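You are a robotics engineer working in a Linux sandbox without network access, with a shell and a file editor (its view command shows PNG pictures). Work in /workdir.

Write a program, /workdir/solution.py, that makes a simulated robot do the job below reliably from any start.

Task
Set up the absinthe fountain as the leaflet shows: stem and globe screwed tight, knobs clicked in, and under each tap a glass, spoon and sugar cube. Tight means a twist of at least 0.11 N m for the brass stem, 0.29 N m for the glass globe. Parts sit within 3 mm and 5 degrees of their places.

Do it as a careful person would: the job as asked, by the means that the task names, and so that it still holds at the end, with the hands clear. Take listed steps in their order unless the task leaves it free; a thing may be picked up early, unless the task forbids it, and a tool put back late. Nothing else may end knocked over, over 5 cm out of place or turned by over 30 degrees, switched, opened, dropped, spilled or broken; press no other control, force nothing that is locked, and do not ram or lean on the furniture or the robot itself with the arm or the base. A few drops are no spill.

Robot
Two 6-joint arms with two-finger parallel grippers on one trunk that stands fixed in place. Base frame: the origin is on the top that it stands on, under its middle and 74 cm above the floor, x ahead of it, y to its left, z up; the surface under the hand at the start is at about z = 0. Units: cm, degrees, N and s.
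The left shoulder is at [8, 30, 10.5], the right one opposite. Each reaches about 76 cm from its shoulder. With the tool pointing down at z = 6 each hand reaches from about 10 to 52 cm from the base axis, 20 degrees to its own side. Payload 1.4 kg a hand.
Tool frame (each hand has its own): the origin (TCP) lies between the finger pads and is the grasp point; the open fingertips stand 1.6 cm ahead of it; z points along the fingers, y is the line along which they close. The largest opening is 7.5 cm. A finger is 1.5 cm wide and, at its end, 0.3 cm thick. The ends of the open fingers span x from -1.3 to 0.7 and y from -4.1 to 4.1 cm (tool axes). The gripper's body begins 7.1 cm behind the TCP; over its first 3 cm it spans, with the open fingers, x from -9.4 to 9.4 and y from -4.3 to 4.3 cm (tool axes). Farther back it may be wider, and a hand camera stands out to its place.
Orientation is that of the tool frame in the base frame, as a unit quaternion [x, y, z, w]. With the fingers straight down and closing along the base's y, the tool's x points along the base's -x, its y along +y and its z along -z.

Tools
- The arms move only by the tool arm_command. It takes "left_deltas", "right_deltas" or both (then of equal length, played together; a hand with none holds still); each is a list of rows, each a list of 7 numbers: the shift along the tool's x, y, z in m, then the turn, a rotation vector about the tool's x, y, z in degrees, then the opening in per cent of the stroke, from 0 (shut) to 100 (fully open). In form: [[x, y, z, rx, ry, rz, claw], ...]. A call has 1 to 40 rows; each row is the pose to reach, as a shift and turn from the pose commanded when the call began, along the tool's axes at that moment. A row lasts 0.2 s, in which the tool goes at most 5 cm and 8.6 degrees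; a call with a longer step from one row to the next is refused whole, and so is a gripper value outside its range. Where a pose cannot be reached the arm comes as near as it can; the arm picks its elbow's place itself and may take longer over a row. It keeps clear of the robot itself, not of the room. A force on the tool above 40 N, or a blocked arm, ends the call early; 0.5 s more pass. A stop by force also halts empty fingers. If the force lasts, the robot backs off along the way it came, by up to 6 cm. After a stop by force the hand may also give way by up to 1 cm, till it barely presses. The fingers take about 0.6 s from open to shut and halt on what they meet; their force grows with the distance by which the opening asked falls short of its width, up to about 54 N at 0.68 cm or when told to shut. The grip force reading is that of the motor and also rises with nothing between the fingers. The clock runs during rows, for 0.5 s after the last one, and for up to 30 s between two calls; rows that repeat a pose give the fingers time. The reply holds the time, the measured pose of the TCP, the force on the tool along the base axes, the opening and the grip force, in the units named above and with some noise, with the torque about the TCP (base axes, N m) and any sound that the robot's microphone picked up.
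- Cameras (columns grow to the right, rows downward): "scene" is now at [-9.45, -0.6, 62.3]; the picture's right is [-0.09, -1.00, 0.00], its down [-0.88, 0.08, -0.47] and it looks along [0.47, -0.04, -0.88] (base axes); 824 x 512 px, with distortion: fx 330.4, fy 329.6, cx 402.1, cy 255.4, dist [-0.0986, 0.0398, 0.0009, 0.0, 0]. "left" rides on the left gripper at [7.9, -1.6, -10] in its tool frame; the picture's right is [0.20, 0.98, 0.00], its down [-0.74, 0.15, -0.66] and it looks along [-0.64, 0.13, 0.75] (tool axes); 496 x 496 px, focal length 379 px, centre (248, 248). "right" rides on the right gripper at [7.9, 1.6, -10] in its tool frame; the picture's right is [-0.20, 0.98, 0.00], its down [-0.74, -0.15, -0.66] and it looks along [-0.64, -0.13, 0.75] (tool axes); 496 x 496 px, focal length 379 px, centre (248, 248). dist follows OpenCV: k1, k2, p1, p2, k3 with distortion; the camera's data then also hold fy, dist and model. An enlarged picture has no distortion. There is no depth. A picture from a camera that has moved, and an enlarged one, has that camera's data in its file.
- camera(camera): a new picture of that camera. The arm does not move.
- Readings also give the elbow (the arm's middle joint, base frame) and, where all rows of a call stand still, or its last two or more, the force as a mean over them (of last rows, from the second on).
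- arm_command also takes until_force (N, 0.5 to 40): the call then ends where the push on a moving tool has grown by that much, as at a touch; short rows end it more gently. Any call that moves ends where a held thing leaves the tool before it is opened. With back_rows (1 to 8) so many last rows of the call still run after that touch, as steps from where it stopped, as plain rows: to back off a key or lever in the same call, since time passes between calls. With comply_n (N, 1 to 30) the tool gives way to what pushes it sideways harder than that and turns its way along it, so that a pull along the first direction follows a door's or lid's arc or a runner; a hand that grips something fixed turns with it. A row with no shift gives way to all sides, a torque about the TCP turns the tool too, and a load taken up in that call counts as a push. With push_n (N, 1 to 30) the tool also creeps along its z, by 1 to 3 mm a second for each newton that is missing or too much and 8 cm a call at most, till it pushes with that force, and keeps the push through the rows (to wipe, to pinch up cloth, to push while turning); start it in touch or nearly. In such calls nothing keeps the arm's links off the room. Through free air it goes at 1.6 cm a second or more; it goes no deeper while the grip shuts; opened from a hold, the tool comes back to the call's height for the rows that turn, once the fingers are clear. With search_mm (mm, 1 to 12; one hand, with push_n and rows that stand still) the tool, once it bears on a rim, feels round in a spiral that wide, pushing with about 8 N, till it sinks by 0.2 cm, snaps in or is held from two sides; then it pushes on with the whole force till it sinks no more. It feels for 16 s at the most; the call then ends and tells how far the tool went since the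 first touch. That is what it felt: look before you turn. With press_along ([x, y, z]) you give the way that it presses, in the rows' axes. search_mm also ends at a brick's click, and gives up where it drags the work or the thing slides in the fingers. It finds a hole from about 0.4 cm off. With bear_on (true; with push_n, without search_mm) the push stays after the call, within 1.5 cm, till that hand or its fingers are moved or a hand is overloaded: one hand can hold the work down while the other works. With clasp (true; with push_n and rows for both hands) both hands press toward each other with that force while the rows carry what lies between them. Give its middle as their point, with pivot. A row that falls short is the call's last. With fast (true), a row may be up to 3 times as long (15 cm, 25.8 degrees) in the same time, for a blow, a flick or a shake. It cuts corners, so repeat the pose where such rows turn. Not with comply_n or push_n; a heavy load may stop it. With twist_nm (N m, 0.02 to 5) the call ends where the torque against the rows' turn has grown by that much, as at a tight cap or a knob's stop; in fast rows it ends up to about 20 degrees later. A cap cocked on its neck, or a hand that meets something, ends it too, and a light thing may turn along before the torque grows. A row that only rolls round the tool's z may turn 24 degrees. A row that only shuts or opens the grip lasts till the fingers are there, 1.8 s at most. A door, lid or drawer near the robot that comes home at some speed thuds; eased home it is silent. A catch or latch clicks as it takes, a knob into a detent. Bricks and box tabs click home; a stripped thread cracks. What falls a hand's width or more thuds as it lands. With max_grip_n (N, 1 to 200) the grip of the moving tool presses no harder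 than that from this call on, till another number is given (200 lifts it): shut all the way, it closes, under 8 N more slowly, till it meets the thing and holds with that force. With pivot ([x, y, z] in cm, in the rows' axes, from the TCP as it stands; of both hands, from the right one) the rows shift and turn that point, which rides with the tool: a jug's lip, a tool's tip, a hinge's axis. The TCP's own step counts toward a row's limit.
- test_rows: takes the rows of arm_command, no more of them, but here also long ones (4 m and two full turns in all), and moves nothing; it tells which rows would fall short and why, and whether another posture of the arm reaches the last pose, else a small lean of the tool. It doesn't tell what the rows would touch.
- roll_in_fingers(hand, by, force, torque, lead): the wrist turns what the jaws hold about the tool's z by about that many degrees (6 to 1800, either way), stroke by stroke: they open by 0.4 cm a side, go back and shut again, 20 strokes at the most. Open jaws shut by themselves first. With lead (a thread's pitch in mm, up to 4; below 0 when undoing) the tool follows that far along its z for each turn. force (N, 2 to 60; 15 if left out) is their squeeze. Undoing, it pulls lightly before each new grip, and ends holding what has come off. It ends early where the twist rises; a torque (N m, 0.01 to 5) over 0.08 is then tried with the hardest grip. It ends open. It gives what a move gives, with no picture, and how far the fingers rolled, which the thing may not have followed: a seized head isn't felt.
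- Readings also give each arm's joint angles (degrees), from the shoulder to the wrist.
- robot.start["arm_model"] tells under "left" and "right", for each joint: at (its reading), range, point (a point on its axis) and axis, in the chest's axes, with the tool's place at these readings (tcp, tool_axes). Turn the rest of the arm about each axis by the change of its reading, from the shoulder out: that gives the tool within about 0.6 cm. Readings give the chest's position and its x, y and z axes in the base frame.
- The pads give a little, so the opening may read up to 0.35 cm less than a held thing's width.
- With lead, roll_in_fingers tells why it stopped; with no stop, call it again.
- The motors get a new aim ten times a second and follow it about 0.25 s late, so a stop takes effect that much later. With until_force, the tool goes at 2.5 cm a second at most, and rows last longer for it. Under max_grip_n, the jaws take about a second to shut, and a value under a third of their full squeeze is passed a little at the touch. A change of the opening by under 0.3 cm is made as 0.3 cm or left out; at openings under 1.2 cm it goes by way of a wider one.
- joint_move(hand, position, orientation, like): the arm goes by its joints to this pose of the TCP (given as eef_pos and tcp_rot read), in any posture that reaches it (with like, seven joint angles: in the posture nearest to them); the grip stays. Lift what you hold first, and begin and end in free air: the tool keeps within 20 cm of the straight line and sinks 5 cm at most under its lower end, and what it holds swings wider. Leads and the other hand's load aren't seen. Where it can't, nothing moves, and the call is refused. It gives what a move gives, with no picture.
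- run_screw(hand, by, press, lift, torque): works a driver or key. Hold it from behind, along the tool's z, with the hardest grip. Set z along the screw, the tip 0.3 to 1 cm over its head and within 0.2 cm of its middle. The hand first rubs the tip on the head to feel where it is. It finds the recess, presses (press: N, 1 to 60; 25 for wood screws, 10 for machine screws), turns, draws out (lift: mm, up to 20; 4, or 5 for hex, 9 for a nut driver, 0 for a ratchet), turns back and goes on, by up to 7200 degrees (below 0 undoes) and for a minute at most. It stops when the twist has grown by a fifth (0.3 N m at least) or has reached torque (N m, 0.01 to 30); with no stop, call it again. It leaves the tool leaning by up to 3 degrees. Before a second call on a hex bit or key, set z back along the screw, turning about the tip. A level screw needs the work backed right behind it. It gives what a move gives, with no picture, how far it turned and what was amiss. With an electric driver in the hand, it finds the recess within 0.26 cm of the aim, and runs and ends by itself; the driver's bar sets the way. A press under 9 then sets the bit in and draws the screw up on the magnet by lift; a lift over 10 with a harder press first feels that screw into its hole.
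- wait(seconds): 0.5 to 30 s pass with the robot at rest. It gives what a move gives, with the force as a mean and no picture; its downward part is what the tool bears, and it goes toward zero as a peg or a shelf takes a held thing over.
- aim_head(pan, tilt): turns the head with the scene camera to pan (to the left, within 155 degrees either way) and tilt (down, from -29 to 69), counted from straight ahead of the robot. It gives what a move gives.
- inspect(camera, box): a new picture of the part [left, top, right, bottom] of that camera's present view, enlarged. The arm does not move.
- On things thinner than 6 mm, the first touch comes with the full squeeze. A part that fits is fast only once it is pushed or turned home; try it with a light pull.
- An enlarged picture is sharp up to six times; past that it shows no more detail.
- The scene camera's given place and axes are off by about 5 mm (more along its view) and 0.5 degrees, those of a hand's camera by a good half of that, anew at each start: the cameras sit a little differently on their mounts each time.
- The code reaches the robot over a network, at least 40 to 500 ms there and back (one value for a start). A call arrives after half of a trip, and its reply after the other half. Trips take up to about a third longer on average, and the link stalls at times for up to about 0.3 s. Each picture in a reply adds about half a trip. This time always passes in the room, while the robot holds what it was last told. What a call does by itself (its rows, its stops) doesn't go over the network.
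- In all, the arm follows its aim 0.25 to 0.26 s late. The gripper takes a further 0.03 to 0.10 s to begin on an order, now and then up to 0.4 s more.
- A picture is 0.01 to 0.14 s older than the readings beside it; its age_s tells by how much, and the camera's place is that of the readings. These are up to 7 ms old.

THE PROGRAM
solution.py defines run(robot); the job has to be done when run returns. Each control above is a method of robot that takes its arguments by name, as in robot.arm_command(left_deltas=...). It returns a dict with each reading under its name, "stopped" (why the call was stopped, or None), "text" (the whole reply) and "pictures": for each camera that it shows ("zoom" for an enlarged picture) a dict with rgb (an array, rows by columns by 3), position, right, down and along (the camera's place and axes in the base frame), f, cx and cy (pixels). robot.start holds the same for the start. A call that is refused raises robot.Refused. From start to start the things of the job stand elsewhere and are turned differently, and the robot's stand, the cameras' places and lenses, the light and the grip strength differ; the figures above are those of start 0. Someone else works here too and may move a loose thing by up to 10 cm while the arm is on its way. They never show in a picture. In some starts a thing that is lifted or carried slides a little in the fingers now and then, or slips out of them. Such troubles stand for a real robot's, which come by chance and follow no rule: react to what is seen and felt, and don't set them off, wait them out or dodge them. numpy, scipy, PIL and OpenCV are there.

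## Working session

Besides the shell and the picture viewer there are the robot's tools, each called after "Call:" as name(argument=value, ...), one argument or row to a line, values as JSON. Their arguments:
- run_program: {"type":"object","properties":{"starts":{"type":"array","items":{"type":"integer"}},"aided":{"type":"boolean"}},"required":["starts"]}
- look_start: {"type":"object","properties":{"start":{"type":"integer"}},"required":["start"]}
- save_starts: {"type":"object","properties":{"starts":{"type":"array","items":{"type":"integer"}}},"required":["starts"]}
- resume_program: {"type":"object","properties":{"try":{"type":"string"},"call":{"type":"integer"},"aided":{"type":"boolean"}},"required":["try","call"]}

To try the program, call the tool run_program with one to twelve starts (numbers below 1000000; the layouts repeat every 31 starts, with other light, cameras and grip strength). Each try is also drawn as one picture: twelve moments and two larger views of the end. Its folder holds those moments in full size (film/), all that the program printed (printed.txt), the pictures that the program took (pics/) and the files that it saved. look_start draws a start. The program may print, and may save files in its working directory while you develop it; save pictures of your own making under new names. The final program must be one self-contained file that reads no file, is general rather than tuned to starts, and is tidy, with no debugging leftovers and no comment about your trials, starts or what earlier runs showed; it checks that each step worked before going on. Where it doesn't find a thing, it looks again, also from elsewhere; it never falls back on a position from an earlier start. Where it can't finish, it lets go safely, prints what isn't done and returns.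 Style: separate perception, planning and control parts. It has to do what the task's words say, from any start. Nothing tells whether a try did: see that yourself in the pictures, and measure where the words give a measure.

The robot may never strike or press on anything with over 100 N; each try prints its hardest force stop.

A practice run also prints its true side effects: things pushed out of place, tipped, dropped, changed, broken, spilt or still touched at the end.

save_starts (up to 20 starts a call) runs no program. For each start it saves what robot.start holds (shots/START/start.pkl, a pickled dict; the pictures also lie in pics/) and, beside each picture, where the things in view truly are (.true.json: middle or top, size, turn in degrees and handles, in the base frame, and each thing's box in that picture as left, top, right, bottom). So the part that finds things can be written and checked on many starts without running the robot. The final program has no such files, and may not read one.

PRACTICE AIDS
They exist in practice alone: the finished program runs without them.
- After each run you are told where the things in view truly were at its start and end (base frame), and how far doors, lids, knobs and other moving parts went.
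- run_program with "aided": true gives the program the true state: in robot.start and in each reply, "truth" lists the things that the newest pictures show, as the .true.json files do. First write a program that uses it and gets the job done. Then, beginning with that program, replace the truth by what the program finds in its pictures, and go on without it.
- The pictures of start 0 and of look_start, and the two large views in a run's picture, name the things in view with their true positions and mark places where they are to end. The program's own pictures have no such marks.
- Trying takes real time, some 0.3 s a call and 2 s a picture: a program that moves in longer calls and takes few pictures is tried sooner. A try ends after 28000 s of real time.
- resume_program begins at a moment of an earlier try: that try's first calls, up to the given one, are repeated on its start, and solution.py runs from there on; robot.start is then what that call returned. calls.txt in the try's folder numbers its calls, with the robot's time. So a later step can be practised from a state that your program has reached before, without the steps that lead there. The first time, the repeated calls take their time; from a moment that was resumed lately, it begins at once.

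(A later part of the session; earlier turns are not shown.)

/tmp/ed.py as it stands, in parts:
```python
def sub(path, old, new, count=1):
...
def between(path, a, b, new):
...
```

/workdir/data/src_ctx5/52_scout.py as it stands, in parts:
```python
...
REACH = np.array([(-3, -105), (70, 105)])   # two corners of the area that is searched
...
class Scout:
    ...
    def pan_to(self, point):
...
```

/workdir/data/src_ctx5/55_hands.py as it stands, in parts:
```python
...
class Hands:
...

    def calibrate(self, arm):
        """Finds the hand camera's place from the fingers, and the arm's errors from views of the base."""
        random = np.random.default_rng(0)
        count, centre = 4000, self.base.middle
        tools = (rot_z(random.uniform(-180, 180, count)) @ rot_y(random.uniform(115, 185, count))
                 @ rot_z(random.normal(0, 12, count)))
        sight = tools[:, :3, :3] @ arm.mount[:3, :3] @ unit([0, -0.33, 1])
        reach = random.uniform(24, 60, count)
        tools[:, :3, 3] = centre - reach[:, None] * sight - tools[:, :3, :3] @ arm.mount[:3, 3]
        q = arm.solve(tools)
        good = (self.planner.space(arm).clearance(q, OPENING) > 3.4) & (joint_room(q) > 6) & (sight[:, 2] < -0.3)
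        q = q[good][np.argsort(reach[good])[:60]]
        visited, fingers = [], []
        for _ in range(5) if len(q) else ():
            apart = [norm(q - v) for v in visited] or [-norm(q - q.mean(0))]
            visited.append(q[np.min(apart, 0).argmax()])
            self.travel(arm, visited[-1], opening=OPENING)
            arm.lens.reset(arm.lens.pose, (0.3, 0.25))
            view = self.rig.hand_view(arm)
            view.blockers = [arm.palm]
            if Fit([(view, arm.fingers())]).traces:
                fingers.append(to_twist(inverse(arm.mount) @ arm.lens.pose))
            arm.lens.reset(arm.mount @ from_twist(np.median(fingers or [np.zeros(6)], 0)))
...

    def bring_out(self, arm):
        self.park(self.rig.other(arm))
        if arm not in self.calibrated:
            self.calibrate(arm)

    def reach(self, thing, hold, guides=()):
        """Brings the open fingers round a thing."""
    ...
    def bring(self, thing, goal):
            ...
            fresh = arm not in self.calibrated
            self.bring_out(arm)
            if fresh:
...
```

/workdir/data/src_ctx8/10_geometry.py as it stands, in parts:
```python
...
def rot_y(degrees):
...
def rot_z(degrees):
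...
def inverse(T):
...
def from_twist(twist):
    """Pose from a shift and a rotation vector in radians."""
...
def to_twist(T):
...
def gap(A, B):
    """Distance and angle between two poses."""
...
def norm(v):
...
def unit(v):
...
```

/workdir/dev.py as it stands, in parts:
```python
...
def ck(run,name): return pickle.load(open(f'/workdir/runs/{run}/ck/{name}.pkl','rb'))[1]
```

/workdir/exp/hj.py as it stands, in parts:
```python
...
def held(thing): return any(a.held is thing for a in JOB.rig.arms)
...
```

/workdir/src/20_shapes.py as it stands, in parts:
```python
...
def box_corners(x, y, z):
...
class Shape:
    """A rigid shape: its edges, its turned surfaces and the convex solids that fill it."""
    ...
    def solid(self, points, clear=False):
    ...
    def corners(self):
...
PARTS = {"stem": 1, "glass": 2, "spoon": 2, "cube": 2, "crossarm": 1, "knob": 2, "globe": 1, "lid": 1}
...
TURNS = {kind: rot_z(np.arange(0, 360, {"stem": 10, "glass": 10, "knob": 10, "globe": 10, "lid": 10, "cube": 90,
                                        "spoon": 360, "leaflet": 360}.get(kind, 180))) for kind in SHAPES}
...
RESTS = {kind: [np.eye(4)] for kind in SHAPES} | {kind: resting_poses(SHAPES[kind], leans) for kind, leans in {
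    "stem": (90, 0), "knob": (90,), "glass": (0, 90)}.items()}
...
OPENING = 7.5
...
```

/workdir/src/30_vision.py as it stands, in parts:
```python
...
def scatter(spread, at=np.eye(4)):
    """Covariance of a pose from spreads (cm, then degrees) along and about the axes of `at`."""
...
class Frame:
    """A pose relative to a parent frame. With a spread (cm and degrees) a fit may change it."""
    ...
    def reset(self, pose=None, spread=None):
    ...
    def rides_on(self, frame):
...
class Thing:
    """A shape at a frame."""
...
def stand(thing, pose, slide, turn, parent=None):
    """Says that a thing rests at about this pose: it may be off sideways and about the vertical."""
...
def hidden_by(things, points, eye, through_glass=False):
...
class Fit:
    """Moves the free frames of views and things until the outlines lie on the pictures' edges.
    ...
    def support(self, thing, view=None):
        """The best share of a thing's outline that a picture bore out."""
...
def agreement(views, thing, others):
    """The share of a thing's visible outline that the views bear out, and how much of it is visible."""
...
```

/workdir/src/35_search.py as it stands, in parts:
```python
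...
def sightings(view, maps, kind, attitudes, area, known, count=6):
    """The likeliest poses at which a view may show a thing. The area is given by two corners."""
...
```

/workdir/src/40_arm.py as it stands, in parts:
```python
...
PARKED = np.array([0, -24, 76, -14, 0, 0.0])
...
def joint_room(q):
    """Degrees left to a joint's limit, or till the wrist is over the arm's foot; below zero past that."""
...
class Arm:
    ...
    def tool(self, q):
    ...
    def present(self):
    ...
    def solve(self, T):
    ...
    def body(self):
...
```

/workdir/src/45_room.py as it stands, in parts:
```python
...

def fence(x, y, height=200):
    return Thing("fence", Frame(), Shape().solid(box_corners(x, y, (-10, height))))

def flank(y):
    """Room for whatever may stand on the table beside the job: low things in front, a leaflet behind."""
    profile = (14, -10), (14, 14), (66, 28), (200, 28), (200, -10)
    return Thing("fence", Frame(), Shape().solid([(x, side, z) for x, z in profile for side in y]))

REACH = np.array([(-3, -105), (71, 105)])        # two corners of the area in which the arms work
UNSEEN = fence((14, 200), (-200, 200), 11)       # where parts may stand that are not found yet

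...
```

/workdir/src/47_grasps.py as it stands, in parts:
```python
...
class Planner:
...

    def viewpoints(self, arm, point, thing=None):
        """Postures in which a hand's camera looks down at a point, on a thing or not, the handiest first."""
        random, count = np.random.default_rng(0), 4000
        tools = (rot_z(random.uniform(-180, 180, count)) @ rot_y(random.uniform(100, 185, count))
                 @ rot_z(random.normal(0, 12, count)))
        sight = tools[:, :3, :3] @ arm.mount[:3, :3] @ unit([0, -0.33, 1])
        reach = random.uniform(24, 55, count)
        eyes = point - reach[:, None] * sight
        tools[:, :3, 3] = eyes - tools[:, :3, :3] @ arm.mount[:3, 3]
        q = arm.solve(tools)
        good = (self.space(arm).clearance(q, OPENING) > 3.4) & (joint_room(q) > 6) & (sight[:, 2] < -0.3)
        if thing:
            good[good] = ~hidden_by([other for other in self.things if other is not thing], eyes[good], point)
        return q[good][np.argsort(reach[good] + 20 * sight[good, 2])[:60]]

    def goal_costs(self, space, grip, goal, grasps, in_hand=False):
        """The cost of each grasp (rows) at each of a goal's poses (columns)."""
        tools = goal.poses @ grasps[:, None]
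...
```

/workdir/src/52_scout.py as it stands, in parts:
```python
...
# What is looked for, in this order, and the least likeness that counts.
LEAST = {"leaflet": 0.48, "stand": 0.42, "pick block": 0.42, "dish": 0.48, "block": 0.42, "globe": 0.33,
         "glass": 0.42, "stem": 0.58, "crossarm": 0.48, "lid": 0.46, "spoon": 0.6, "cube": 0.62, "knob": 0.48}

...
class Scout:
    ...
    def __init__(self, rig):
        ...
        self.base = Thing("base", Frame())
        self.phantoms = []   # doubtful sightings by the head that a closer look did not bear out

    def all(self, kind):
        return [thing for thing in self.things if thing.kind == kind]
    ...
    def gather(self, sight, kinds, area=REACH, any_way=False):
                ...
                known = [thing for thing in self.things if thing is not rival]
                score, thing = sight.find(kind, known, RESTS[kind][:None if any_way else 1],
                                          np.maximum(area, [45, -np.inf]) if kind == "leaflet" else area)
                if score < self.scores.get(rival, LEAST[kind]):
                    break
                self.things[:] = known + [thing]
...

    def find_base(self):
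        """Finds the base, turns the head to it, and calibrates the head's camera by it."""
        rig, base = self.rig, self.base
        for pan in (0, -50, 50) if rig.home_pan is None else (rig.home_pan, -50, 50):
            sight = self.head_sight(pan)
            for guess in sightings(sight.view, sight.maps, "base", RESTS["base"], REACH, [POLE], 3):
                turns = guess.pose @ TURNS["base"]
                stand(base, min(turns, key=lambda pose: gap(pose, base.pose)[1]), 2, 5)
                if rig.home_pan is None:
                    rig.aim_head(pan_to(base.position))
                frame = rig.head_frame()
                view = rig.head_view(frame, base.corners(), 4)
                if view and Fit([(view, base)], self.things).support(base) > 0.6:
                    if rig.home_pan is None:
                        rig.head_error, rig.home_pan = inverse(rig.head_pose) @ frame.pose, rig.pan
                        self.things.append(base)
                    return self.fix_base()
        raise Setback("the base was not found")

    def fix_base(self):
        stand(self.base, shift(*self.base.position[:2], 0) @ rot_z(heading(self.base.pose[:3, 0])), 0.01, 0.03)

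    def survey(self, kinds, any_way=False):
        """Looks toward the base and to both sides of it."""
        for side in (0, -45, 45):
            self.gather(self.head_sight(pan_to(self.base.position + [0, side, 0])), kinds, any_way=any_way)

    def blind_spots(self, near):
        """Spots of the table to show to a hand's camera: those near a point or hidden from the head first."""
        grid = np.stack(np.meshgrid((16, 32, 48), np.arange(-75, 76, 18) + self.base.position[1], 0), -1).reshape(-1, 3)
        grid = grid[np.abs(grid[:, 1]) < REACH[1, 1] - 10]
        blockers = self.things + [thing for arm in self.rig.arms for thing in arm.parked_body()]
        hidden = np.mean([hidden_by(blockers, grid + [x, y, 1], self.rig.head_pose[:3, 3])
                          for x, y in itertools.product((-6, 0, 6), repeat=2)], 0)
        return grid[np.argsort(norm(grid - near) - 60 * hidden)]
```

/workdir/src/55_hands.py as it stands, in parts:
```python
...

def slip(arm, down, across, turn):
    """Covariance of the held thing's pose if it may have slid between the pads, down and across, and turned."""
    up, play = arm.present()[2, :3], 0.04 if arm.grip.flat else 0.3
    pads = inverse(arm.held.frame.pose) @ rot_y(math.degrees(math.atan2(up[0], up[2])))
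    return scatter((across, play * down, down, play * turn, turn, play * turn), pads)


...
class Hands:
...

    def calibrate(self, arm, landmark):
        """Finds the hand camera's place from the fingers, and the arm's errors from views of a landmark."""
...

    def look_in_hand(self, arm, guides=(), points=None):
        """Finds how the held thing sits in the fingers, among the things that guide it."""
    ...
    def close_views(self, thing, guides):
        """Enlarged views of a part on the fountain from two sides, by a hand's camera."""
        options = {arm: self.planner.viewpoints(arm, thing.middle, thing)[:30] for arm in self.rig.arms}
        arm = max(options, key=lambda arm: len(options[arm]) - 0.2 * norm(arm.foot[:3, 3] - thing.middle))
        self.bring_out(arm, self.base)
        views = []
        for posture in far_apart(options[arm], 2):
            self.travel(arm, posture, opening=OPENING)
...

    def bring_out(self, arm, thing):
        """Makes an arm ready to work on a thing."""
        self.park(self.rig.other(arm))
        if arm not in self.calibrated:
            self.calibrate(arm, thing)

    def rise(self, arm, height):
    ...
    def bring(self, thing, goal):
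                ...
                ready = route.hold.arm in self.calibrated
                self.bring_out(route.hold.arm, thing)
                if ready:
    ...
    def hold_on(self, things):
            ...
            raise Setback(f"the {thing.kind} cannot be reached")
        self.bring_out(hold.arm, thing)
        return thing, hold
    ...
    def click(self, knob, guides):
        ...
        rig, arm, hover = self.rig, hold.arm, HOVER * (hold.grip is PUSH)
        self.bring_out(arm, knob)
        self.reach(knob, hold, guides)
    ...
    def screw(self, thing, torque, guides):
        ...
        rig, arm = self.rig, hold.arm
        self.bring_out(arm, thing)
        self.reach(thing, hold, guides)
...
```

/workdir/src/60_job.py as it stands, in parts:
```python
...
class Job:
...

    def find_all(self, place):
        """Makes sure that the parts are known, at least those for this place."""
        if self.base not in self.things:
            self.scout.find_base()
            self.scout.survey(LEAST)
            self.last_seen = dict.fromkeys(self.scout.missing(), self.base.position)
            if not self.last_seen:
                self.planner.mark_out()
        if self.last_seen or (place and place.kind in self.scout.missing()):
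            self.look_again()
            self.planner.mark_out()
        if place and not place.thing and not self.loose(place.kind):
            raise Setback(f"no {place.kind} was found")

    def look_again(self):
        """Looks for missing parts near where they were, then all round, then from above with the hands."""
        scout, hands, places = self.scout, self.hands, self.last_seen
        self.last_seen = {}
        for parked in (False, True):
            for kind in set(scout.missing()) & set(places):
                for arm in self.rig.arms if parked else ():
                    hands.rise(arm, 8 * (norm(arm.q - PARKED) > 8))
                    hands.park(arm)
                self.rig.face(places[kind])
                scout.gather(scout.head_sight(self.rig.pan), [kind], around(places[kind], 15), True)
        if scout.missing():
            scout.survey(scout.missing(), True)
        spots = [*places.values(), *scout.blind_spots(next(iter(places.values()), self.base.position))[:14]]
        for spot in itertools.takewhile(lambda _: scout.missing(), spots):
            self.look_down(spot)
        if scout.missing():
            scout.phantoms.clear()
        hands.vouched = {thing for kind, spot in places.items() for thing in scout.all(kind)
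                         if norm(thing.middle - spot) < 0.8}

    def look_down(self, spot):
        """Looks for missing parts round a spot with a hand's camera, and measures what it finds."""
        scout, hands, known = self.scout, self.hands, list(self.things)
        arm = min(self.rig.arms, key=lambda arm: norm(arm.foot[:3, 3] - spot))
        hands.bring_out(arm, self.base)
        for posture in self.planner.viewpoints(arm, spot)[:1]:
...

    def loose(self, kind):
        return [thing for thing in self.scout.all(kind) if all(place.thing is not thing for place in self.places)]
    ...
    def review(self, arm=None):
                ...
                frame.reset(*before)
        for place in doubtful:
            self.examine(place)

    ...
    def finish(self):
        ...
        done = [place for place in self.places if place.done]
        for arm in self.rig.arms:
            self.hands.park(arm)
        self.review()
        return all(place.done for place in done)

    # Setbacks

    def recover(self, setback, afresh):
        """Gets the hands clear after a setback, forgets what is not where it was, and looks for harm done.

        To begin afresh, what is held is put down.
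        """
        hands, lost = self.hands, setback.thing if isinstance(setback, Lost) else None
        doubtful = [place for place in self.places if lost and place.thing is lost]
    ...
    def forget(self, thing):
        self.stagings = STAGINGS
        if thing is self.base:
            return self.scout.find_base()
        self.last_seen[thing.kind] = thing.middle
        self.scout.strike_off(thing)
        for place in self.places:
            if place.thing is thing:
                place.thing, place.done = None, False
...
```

```bash
cd /workdir && cp -r src data/src_ctx9 && python - <<'EOF'
import sys; sys.path.insert(0,'exp')
from ed import *
sub('55_hands.py','''    """Covariance of the held thing's pose if it may have slid between the pads, down and across, and turned."""
    up, play = arm.present()[2, :3], 0.04 if arm.grip.flat else 0.3
    pads = inverse(arm.held.frame.pose) @ rot_y(math.degrees(math.atan2(up[0], up[2])))
    return scatter((across, play * down, down, play * turn, turn, play * turn), pads)
''','''    """Covariance of the held thing's pose if it may have slid between the pads, down and across, and turned."""
    up, skew = arm.present()[2, :3], turn * (0.04 if arm.grip.flat else 0.3)
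    pads = inverse(arm.held.frame.pose) @ rot_y(math.degrees(math.atan2(up[0], up[2])))
    return scatter((across, FINGER_PLAY, down, skew, turn, skew), pads)
''')
sub('55_hands.py','''def slip(arm, down''','''FINGER_PLAY = 0.09   # both fingers together may stand this far to one side


def slip(arm, down''')
sub('52_scout.py','"pick block": 0.42, "dish"','"pick block": 0.36, "dish"')
sub('52_scout.py','"cube": 0.62','"cube": 0.55')
sub('45_room.py','''    """Room for whatever may stand on the table beside the job: low things in front, a leaflet behind."""
    profile = (14, -10), (14, 14), (66, 28), (200, 28), (200, -10)
''','''    """Room for whatever may stand on the table between these limits: low things in front, a leaflet behind."""
    profile = (14, -10), (14, 10.5), (23, 14), (66, 28), (200, 28), (200, -10)
''')
sub('45_room.py','''UNSEEN = fence((14, 200), (-200, 200), 11)       # where parts may stand that are not found yet''','''UNSEEN = flank((-200, 200))                      # where things may stand that are not found yet''')
sub('45_room.py','''def fence(x, y, height=200):
    return Thing("fence", Frame(), Shape().solid(box_corners(x, y, (-10, height))))''','''def fence(x, y):
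    return Thing("fence", Frame(), Shape().solid(box_corners(x, y, (-10, 200))))''')
between('47_grasps.py','    def viewpoints(self','    def goal_costs','''    def viewpoints(self, arm, point, thing=None):
        """Postures in which a hand's camera looks down at a point, on a thing or not, the handiest first."""
        random, count = np.random.default_rng(0), 8000
        tools = (rot_z(random.uniform(-180, 180, count)) @ rot_y(random.uniform(130, 205, count))
                 @ rot_z(random.normal(0, 20, count)))
        sight = tools[:, :3, :3] @ arm.mount[:3, :3] @ unit([0, -0.33, 1])
        reach = random.uniform(24, 55, count)
        eyes = point - reach[:, None] * sight
        tools[:, :3, 3] = eyes - tools[:, :3, :3] @ arm.mount[:3, 3]
        q = arm.solve(tools)
        blockers = [other for other in self.things if other is not thing and thing] + [a.pedestal for a in self.arms]
        good = (joint_room(q) > 6) & (sight[:, 2] < -0.3) & ~hidden_by(blockers, eyes, point)
        q, gaps = q[good], self.space(arm).clearance(q[good], OPENING)
        costs = reach[good] + 20 * sight[good, 2] - 6 * gaps
        return q[gaps > 2][np.argsort(costs[gaps > 2])[:60]]

''')
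EOF
cat > exp/t5.py <<'EOF'
from world import *
for run,name,pts in (('049_start13','0004',[(18.8,20.4,2.7),(16,32,0),(32,70,0),(48,90,0),(48,20,0)]),('049_start14','0004',[(15,-34.4,1),(16,-32,0),(33,4,2.7),(48,-60,0),(16,-14,0),(16,-68,0)])):
    J=ck(run,name); J=J[1] if isinstance(J,tuple) else J
    J.planner.fences=[UNSEEN]
    for p in pts:
        t0=time.time(); out=[]
        for a in J.rig.arms:
            q=J.planner.viewpoints(a,np.array(p,float)); out.append((len(q),q[:1].round(),norm((a.tool(q)@a.mount)[:1,:3,3]-p).round()))
        print(p,*out,'%.1fs'%(time.time()-t0))
EOF
./py exp/t5.py
```

```text
(18.8, 20.4, 2.7) (0, array([], shape=(0, 6), dtype=float64), array([], dtype=float64)) (60, array([[ 79.,  27.,  59.,  74.,   2., -19.]]), array([30.])) 0.1s
(16, 32, 0) (0, array([], shape=(0, 6), dtype=float64), array([], dtype=float64)) (60, array([[ 79.,  39.,  39.,  77.,  -4., -20.]]), array([36.])) 0.0s
(32, 70, 0) (60, array([[58., 15., 67., 82.,  1., 21.]]), array([37.])) (0, array([], shape=(0, 6), dtype=float64), array([], dtype=float64)) 0.1s
(48, 90, 0) (44, array([[60., 34., 38., 76., 10., -1.]]), array([47.])) (0, array([], shape=(0, 6), dtype=float64), array([], dtype=float64)) 0.0s
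(48, 20, 0) (29, array([[-26.,   1.,  80.,  80., -16., 107.]]), array([39.])) (60, array([[58., 33., 39., 82.,  9., 10.]]), array([44.])) 0.1s
(15, -34.4, 1) (60, array([[-80.,  38.,  44.,  69.,   6., -14.]]), array([35.])) (0, array([], shape=(0, 6), dtype=float64), array([], dtype=float64)) 0.0s
(16, -32, 0) (60, array([[-81.,  36.,  46.,  72.,   2.,  -9.]]), array([36.])) (0, array([], shape=(0, 6), dtype=float64), array([], dtype=float64)) 0.0s
(33, 4, 2.7) (60, array([[-27.,   2.,  86.,  78.,  18., -79.]]), array([32.])) (60, array([[52.,  9., 74., 80., -2., 28.]]), array([34.])) 0.1s
(48, -60, 0) (0, array([], shape=(0, 6), dtype=float64), array([], dtype=float64)) (60, array([[-40.,   7.,  72.,  80.,  -6., -13.]]), array([42.])) 0.0s
(16, -14, 0) (60, array([[-66.,  27.,  63.,  81.,  14., -99.]]), array([30.])) (14, array([[ 57., -22., 116.,  81.,   2.,  69.]]), array([27.])) 0.1s
(16, -68, 0) (0, array([], shape=(0, 6), dtype=float64), array([], dtype=float64)) (60, array([[-89.,   9.,  88.,  72., -14., 110.]]), array([29.])) 0.1s
```

```bash
cd /workdir && python - <<'EOF'
import sys; sys.path.insert(0,'exp')
from ed import *
sub('47_grasps.py','''    def goal_costs(self''','''    def vantage(self, point, thing=None):
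        """The arm that best looks at a point, and its viewpoints."""
        options = {arm: self.viewpoints(arm, point, thing)[:30] for arm in self.arms}
        arm = max(options, key=lambda arm: len(options[arm]) - 0.2 * norm(arm.foot[:3, 3] - point))
        return arm, options[arm]

    def landmark(self, arm):
        """The thing by which an arm is best calibrated, the base before all, and viewpoints on it."""
        things = [thing for kind in ("base", "crossarm", "stem", "glass", "spoon", "lid", "globe")
                  for thing in self.things if thing.kind == kind and not any(a.held is thing for a in self.arms)]
        options = [(thing, self.viewpoints(arm, thing.middle)) for thing in things]
        return max(options, key=lambda option: min(len(option[1]), 20))

    def goal_costs(self''')
between('55_hands.py','    def calibrate(self','    def look_in_hand','''    def calibrate(self, arm):
        """Finds the hand camera's place from the fingers, and the arm's errors from views of a landmark."""
        landmark, q = self.planner.landmark(arm)
        if landmark.frame.parent is None and landmark is not self.base:
            stand(landmark, landmark.pose, 0.3, 3)
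        fingers, misses = [], 0
        for posture in far_apart(q, 5):
            self.travel(arm, posture, opening=OPENING)
            arm.lens.reset(arm.lens.pose, (0.3, 0.25))
            view = self.rig.hand_view(arm)
            view.blockers = [arm.palm]
            if Fit([(view, arm.fingers())]).traces:
                fingers.append(to_twist(inverse(arm.mount) @ arm.lens.pose))
            arm.lens.reset(arm.mount @ from_twist(np.median(fingers or [np.zeros(6)], 0)))
            view.blockers += [arm.fingers()] + self.rig.other(arm).body()
            fit = self.look(arm, [landmark], [view] if landmark is self.base else self.views(arm, landmark.corners()))
            misses += not fit.traces
            if misses == 2:
                raise Lost(landmark)
        self.calibrated.add(arm)

''')
sub('55_hands.py','''        options = {arm: self.planner.viewpoints(arm, thing.middle, thing)[:30] for arm in self.rig.arms}
        arm = max(options, key=lambda arm: len(options[arm]) - 0.2 * norm(arm.foot[:3, 3] - thing.middle))
        self.bring_out(arm, self.base)
        views = []
        for posture in far_apart(options[arm], 2):''','''        arm, postures = self.planner.vantage(thing.middle, thing)
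        self.bring_out(arm)
        views = []
        for posture in far_apart(postures, 2):''')
sub('55_hands.py','''    def bring_out(self, arm, thing):
        """Makes an arm ready to work on a thing."""
        self.park(self.rig.other(arm))
        if arm not in self.calibrated:
            self.calibrate(arm, thing)
''','''    def bring_out(self, arm):
        """Makes an arm ready to work."""
        self.park(self.rig.other(arm))
        if arm not in self.calibrated:
            self.calibrate(arm)
''')
sub('55_hands.py','self.bring_out(route.hold.arm, thing)','self.bring_out(route.hold.arm)')
sub('55_hands.py','self.bring_out(hold.arm, thing)','self.bring_out(hold.arm)')
sub('55_hands.py','self.bring_out(arm, knob)','self.bring_out(arm)')
sub('55_hands.py','self.bring_out(arm, thing)','self.bring_out(arm)')

between('52_scout.py','    def find_base(self','    def fix_base','''    def find_base(self):
        """Finds the base, turns the head to it, and calibrates the head's camera by it."""
        rig, base = self.rig, self.base
        for pan in (0, -50, 50):
            sight = self.head_sight(pan)
            for guess in sightings(sight.view, sight.maps, "base", RESTS["base"], REACH, [POLE], 3):
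                rig.aim_head(pan_to(guess.position))
                frame = rig.head_frame()
                if self.fit_base(guess.pose, frame):
                    rig.head_error, rig.home_pan = inverse(rig.head_pose) @ frame.pose, rig.pan
                    return self.things.append(base)
        raise Setback("the base was not found")

    def follow_base(self, distance):
        """Whether the base is found again within a distance of where it was."""
        base, pose = self.base, self.base.pose
        others = [thing for thing in self.things if not thing.frame.rides_on(base.frame)]
        sight = self.head_sight(self.rig.home_pan)
        guesses = sightings(sight.view, sight.maps, "base", RESTS["base"], around(base.position, distance), others, 3)
        for guess in [guess.pose for guess in guesses] + [pose]:
            if self.fit_base(min(guess @ TURNS["base"], key=lambda turned: gap(turned, pose)[1]), self.rig.head_frame()):
                return True
        stand(base, pose, 0.01, 0.03)
        return False

    def fit_base(self, pose, frame):
        """Whether the head sees the base at about this pose."""
        base = self.base
        stand(base, pose, 2, 5)
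        view = self.rig.head_view(frame, base.corners(), 4)
        supported = view and Fit([(view, base)], self.things).support(base) > 0.6
        self.fix_base()
        return supported and agreement([view], base, self.things)[1] > 0.45

''')
sub('52_scout.py','''        self.phantoms = []   # doubtful sightings by the head that a closer look did not bear out
''','''        self.phantoms = []   # doubtful sightings by the head that a closer look did not bear out
        self.fruitless = 0   # searches in a row that left something missing; each makes it less choosy
''')
sub('52_scout.py','''                score, thing = sight.find(kind, known, RESTS[kind][:None if any_way else 1],
                                          np.maximum(area, [45, -np.inf]) if kind == "leaflet" else area)
                if score < self.scores.get(rival, LEAST[kind]):
''','''                limits = {"leaflet": ([45, -np.inf], np.inf), "dish": around(self.base.position, 45)}
                score, thing = sight.find(kind, known, RESTS[kind][:None if any_way else 1],
                                          np.clip(area, *limits.get(kind, REACH)))
                if score < self.scores.get(rival, LEAST[kind] - 0.03 * min(self.fruitless, 4)):
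''')

between('60_job.py','    def find_all(self','    def loose(self','''    def find_all(self, place):
        """Makes sure that the parts are known, at least those for this place."""
        if self.base not in self.things:
            self.scout.find_base()
            self.scout.survey(LEAST)
            self.last_seen = dict.fromkeys(self.scout.missing(), self.base.position)
            if not self.last_seen:
                self.planner.mark_out()
        self.follow_base()
        if self.last_seen or (place and place.kind in self.scout.missing()):
            self.look_again()
            self.planner.mark_out()
        if place and not place.thing and not self.loose(place.kind):
            raise Setback(f"no {place.kind} was found")

    def clear_view(self):
        for arm in self.rig.arms:
            self.hands.rise(arm, 8 * (norm(arm.q - PARKED) > 8))
            self.hands.park(arm)

    def follow_base(self):
        """Finds the base again if it is lost."""
        if "base" in self.last_seen:
            if not self.scout.follow_base(14):
                self.clear_view()
                if not self.scout.follow_base(30):
                    raise Setback("the base was not found")
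            del self.last_seen["base"]

    def look_again(self):
        """Looks for missing parts near where they were, then all round, then from above with the hands."""
        scout, hands, places = self.scout, self.hands, self.last_seen
        self.last_seen = {}
        for parked in (False, True):
            for kind in set(scout.missing()) & set(places):
                if parked:
                    self.clear_view()
                self.rig.face(places[kind])
                scout.gather(scout.head_sight(self.rig.pan), [kind], around(places[kind], 15), True)
        if scout.missing():
            scout.survey(scout.missing(), True)
        spots = [*places.values(), *scout.blind_spots(next(iter(places.values()), self.base.position))[:14]]
        for spot in itertools.takewhile(lambda _: scout.missing(), spots):
            self.look_down(spot)
        scout.fruitless = scout.fruitless + 1 if scout.missing() else 0
        if scout.fruitless:
            scout.phantoms.clear()
        hands.vouched = {thing for kind, spot in places.items() for thing in scout.all(kind)
                         if norm(thing.middle - spot) < 0.8}

    def look_down(self, spot):
        """Looks for missing parts round a spot with a hand's camera, and measures what it finds."""
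        scout, hands, known = self.scout, self.hands, list(self.things)
        arm, postures = self.planner.vantage(spot)
        for posture in far_apart(postures, scout.fruitless % 4 + 1)[-1:]:
            hands.bring_out(arm)
            hands.travel(arm, posture, opening=OPENING)
            scout.gather(scout.hand_sight(arm), scout.missing(), around(spot, 22), True)
        for thing in [thing for thing in self.things if thing not in known and thing.kind in PARTS]:
            if not hands.measure(arm, thing):
                scout.strike_off(thing)

''')
between('60_job.py','''            for arm in self.rig.arms:
                self.rig.relax(arm)''','''            for place in doubtful:
                self.examine''','''            for arm in self.rig.arms:
                self.rig.relax(arm)
                if arm.engaged and not arm.held:
                    hands.let_go(arm)
                elif arm.held or (arm.snags and norm(arm.q - PARKED) > 8):
                    hands.rise(arm, 3)
            self.follow_base()
            for arm in self.rig.arms:
                if arm.held:
                    hands.look_in_hand(arm)
                    if afresh:
                        self.put_aside(arm.held)
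''')
sub('60_job.py','''        if thing is self.base:
            return self.scout.find_base()
        self.last_seen[thing.kind] = thing.middle
        self.scout.strike_off(thing)
''','''        self.last_seen[thing.kind] = thing.middle
        if thing is not self.base:
            self.scout.strike_off(thing)
''')
EOF
grep -n "bring_out" src/*.py; W=200 ./lg.sh 049_start3 664 700 | grep -v "^        \|agree" | cut -c1-200 | head -50
```

```text
src/55_hands.py:104:        self.bring_out(arm)
src/55_hands.py:138:    def bring_out(self, arm):
src/55_hands.py:282:                self.bring_out(route.hold.arm)
src/55_hands.py:293:        self.bring_out(hold.arm)
src/55_hands.py:320:        self.bring_out(arm)
src/55_hands.py:343:        self.bring_out(arm)
src/60_job.py:100:            hands.bring_out(arm)
[669]    fit 0.4s base 0.00/0.00 mv 0.01,0.0; stem 0.00/0.00 mv 0.01,0.0; crossarm 0.73/0.00 mv 0.01,0.0; globe 0.55/0.00 mv 0.24,1.0; tool [ 0.02 -0.05 -0.01  0.08  0.05 -0.12]
[669]     revise globe 0.50 seen 1.17  est-true [-0.2   0.04  0.17] w 5.21
[676]    fit 0.5s base 0.00/0.00 mv 0.01,0.0; stem 0.00/0.00 mv 0.00,0.0; crossarm 0.73/0.00 mv 0.01,0.0; globe 0.56/0.00 mv 0.20,0.8; tool [ 0.   -0.03 -0.02  0.08  0.03 -0.14]
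[676]     revise globe 0.50 seen 1.18  est-true [-0.18 -0.01  0.18] w 5.21
[676] feel_in left goal[33.  -6.2 19.6] 0.75 0.25
[683]   ^ at fill>insert>feel_in
[683] SETBACK the globe did not go in
[684]       ease F [-0.9, 1.4, -4.9] M [-0.04, -0.03, -0.03] tcp [32.82 -5.83 31.18] yaw 41.4
[684] rise left 3.00
[687]    fit 0.3s globe 0.53/0.46 mv 0.14,0.4; tool [-0.04 -0.05 -0.09  0.06  0.08 -0.08]
[687]     revise globe 0.53 seen 1.17  est-true [-0.2   0.03  0.15] w 5.19
[687] == PLACE globe cpu 166
[687] carry left goal[33.  -6.2 19.6]
[688] line_up left goal[33.  -6.2 19.6] 1.15 
[690]    fit 0.5s base 0.00/0.00 mv 0.00,0.0; stem 0.68/0.00 mv 0.00,0.0; crossarm 0.73/0.00 mv 0.01,0.0; globe 0.58/0.55 mv 0.17,0.4; tool [-0.06 -0.07  0.07  0.17 -0.08 -0.26]
[690]     revise globe 0.60 seen 1.34  est-true [-0.19 -0.03  0.07] w 5.19
[697]    fit 0.4s base 0.00/0.00 mv 0.00,0.0; stem 0.00/0.00 mv 0.00,0.0; crossarm 0.71/0.00 mv 0.00,0.0; globe 0.55/0.54 mv 0.14,0.5; tool [-0.04 -0.02  0.06  0.14 -0.11 -0.25]
[697]     revise globe 0.57 seen 1.34  est-true [-0.17  0.02  0.14] w 5.19
[697] feel_in left goal[33.  -6.2 19.6] 0.75 0.25
```

```bash
cd /workdir && ls && wc src/*.py && python build.py exp/hj.py && python -c "import solution" && cat build.py && cat exp/hj.py
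```

```text
build.py
data
dev.py
exp
lg.sh
mont.py
pics
py
runs
shots
show_truth.py
solution.py
src
start0
t.png
    18     82    585 src/00_head.py
    99    341   2608 src/10_geometry.py
   405   2553  19841 src/20_shapes.py
   374   2159  18324 src/30_vision.py
   163   1050   8532 src/35_search.py
   159    931   7784 src/40_arm.py
   152    944   7864 src/45_room.py
   305   2224  17874 src/47_grasps.py
   128    841   6477 src/48_places.py
   211   1084   9795 src/50_rig.py
   171    905   8445 src/52_scout.py
   372   1937  18088 src/55_hands.py
   321   1398  14364 src/60_job.py
    87    281   5114 src/kin0.py
  2965  16730 145695 total
"""build.py [extra files]: solution.py = sources (+ development extras)"""
import glob,sys
open('/workdir/solution.py','w').write(''.join(open(f).read() for f in sorted(glob.glob('/workdir/src/[0-9]*.py'))+sys.argv[1:]))

# ---- development harness ----
import pickle,os,time,sys,traceback,types
np.set_printoptions(precision=2,suppress=True,linewidth=200)
KIND={'marble base':'base','brass stem':'stem','brass crossarm':'crossarm','green tap knob':'knob','absinthe glass':'glass','glass globe':'globe','brass lid':'lid','slotted spoon':'spoon','sugar cube':'cube'}
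def log(*a,**k): print(f'[{SPY.n}]',*a,file=open('log.txt','a'),**k)
def say(*a): print(f'[{SPY.n}]',*a); log(*a)
class Spy:
    def __init__(s,robot): s.r=robot; s.start=robot.start; s.Refused=robot.Refused; s.n=0; s.truth=[]; s.last=robot.start; s.head=[]; s.base=None
    def __getattr__(s,name):
        if name.startswith('__'): raise AttributeError(name)
        def f(**k):
            s.n+=1; r=getattr(s.r,name)(**k); s.last=r
            if r.get('truth'):
                s.truth=r['truth']
                if k.get('camera')=='scene': s.head=r['truth']
                s.base=next((np.array(t['centre']) for t in s.truth if 'marble' in t['name']),s.base)
            if r.get('stopped'): log('stopped:',r['stopped'])
            x=[l for l in r.get('text','').split('\n') if l and not l.startswith(('left_','right_','left joints','right joints','stops so','chest','head','time','stopped'))]
            if x and name=='arm_command': log('NOTE',x)
            return r
        return f
def draw(view,things,others=()):
    im=view.rgb.copy()
    for th in things:
        t=Trace(view,th,list(others)+list(things),300)
        if len(t):
            for p,r in zip(view.project(t.points())[0]-.5,t.rim): cv2.circle(im,(int(p[0]*16),int(p[1]*16)),11,(0,255,255) if r else (255,0,255),-1,cv2.LINE_AA,4)
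    return im
_Fit=Fit; SPY=None; JOB=None
class Fit(_Fit):
    quiet=False
    def __init__(s,pairs,others=(),*a,**k):
        before={id(t):t.pose for _,t in pairs}; t0=time.process_time()
        super().__init__(pairs,others,*a,**k)
        if SPY is None or Fit.quiet or not pairs: return
        views=list({id(v):v for v,_ in pairs}.values()); os.makedirs('fits',exist_ok=True)
        if not os.path.exists(f'fits/{SPY.n:04d}.jpg'):
            ims=[draw(v,[t for w,t in pairs if w is v],s.others) for v in views[:3]]; h=max(i.shape[0] for i in ims)
            cv2.imwrite(f'fits/{SPY.n:04d}.jpg',np.hstack([np.pad(i,((0,h-i.shape[0]),(0,0),(0,0))) for i in ims])[...,::-1],[1,80])
        things=list({id(t):t for _,t in pairs}.values())
        log(f'   fit {time.process_time()-t0:.1f}s',*[f"{t.kind} {'/'.join('%.2f'%s.support(t,v) for v in views)} mv {gap(before[id(t)],t.pose)[0]:.2f},{gap(before[id(t)],t.pose)[1]:.1f};" for t in things],*[f'tool {to_twist(inverse(a.frame.expected)@a.frame.pose)*[1,1,1,57,57,57]}' for a in JOB.rig.arms if a.frame in s.frames])
_agreement=agreement
def agreement(views,thing,others):
    r=_agreement(views,thing,others); log(f'      agree {thing.kind} {r[0]:.2f} seen {r[1]:.2f}'); return r
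_revise=revise
def revise(views,thing,others,spread):
    p0=thing.pose; tr=truth_of(thing)
    if tr is not None:
        os.makedirs('smp',exist_ok=True); keep=[(v.rgb,v._blurred,v._slopes) for v in views]
        for v in views: v.rgb,v._blurred,v._slopes=cv2.imencode('.jpg',v.rgb,[1,96,cv2.IMWRITE_JPEG_SAMPLING_FACTOR,cv2.IMWRITE_JPEG_SAMPLING_FACTOR_444])[1],{},{}
        class P(pickle.Pickler):
            def persistent_id(s,o): return next((k for k,v in SHAPES.items() if v is o),None) if isinstance(o,Shape) else None
        P(open(f'smp/{SPY.n:04d}_{others.index(thing):02d}_{thing.kind}.pkl','wb')).dump((views,thing,others,spread,tr,held(thing)))
        for v,k in zip(views,keep): v.rgb,v._blurred,v._slopes=k
    Fit.quiet=True; r=_revise(views,thing,others,spread); Fit.quiet=False; g=gap(p0,thing.pose)
    if held(thing) or g[0]>0 or r[0]<0.5: log(f'    revise {thing.kind} {r[0]:.2f} seen {r[1]:.2f}',f'MOVED {g[0]:.2f},{g[1]:.1f}' if g[0]>0 else '',f'est-true {thing.middle-tr}' if tr is not None else '',*[f'w {a.width}' for a in JOB.rig.arms if a.held is thing])
    return r
def held(thing): return any(a.held is thing for a in JOB.rig.arms)
def truth_of(thing):
    c=[np.array(t['centre']) for t in SPY.truth+SPY.head if KIND.get(t['name'])==thing.kind and norm(t['centre']-thing.middle)<2.5]
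    if not c or SPY.base is None: return None
    return c[0]+(JOB.base.position-SPY.base)*[1,1,0]
def wrap_method(cls,name,before=None,after=None):
    old=getattr(cls,name)
    def f(s,*a,**k):
        if before: before(s,*a,**k)
        r=old(s,*a,**k)
        if after: after(s,r,*a,**k)
        return r
    setattr(cls,name,f)
def brief(x):
    if isinstance(x,Thing): return f'{x.kind}{x.middle.round(1)}'
    if isinstance(x,Arm): return x.name
    if isinstance(x,Hold): return f'{x.arm.name} tilt {180-lean(x.grasp):.0f} at {x.grasp[:3,3].round(1)}'
    if isinstance(x,(int,float)): return f'{x:.2f}'
    if isinstance(x,Goal): return f'goal{x.pose[:3,3].round(1)}'
    return ''
for _n in 'measure abandon close_views calibrate reach take carry line_up lower feel_in let_go set_down swing click screw tighten park rise'.split():
    wrap_method(Hands,_n,lambda s,*a,_n=_n,**k: log(_n,*map(brief,a)))
def _ease(s,r,arm,q,*a,**k): log('      ease F',r.get(arm.name+'_mean force',r[arm.name+'_contact_force']),'M',r[arm.name+'_torque'],'tcp',arm.present()[:3,3],'yaw %.1f'%heading(arm.present()[:3,1]))
wrap_method(Rig,'ease',None,_ease)
def _q(s,*a,**k): Fit.quiet=True
def _ex(s,r,thing,known): Fit.quiet=False; log(f'   cand {thing.kind} {r:.2f}',thing.middle.round(1))
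wrap_method(Sight,'examine',_q,_ex)
def save(name):
    os.makedirs('ck',exist_ok=True); r=JOB.rig.robot; JOB.rig.robot=None; pickle.dump((SPY.n,JOB),open(f'ck/{name}.pkl','wb')); JOB.rig.robot=r
def _start(s,place): save(f'{SPY.n:04d}'); log('== PLACE',place and place.kind,f'cpu {time.process_time():.0f}')
wrap_method(Job,'find_all',_start)
wrap_method(Job,'look_again',lambda s: say('look again',s.scout.missing()),lambda s,r: say('still missing',s.scout.missing()))
def true_errors():
    b=[t for t in SPY.head if 'marble' in t['name']]
    if not b: return {}
    b=b[0]; yaw=b['yaw']+180*round(wrap(heading(JOB.base.pose[:3,0])-b['yaw'])/180); B=shift(*b['centre'][:2],0)@rot_z(yaw); out={}
    for p in JOB.places:
        want=apply(p.pose,SHAPES[p.kind].bounds.mean(0)*[0,1,1]); c=[(norm(apply(inverse(B),t['centre'])-want),i,t) for i,t in enumerate(SPY.head) if KIND.get(t['name'])==p.kind]
        if p.thing and c:
            t=min(c)[2]; out[p]=f"{(apply(inverse(B),t['centre'])-want).round(2)}"+(f"{wrap(t['yaw']-yaw,90):.1f}" if len(TURNS[p.kind])<5 else '')+f"t{t['tilt']:.0f}"
    return out
def _rev(s,r,arm=None):
    tr=true_errors(); L=[]
    for p in s.places:
        if p.thing:
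            c,P=p.carrier(s.base); m=SHAPES[p.kind].bounds.mean(0); d=apply(inverse(s.base.pose),apply(p.thing.pose,m))-apply(p.pose,m)
            L.append(f"{p.kind}{'' if p.done else '!'} {d.round(2)}{p.error(s.base)[1]:.1f}"+(f' TRUE {tr[p]}' if p in tr else ''))
    log('REVIEW',*L,sep='\n        ')
wrap_method(Job,'review',None,_rev)
wrap_method(Job,'examine',lambda s,p: say('examine',p.kind),lambda s,r,p: say('  ->',p.done,p.thing and np.round(p.error(s.base),2),true_errors().get(p)))
wrap_method(Hands,'shut_on',None,lambda s,r,t,h: log('   width',h.arm.width))
wrap_method(Job,'fill',None,lambda s,r,p: print(f'{p.kind}@{SPY.n}',end=' '))
def _rec(s,e,*a):
    tb=e.__traceback__; w=[]
    while tb: w+=[tb.tb_frame.f_code.co_name]*(tb.tb_frame.f_code.co_name!='f'); tb=tb.tb_next
    say('  ^ at','>'.join(w[1:])); log('SETBACK',e); save(f'{SPY.n:04d}x')
wrap_method(Job,'recover',_rec)
_m=types.ModuleType('sol'); sys.modules['sol']=_m
for _n,_v in list(globals().items()):
    if isinstance(_v,type) and _v.__module__==__name__: _v.__module__='sol'; setattr(_m,_v.__name__,_v)
def run(robot):
    global SPY,JOB
    SPY=Spy(robot); t0=time.time()
    try:
        if robot.start['time_s']>0:
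            SPY.n,JOB=pickle.load(open('/workdir/runs/'+open('/workdir/resume.txt').read().strip(),'rb')); JOB.rig.robot=SPY; JOB.rig._note(robot.start)
        else:
            JOB=Job(SPY); JOB.rig.park_both()
        JOB.run()
    except Exception as e:
        print('CRASH',''.join(traceback.format_exc().splitlines(True)[-7:])); log(traceback.format_exc()); save('crash')
    print(f'\nEND calls {SPY.n} real {time.time()-t0:.0f}s cpu {time.process_time():.0f}s sim {SPY.last.get("time_s")}')
```

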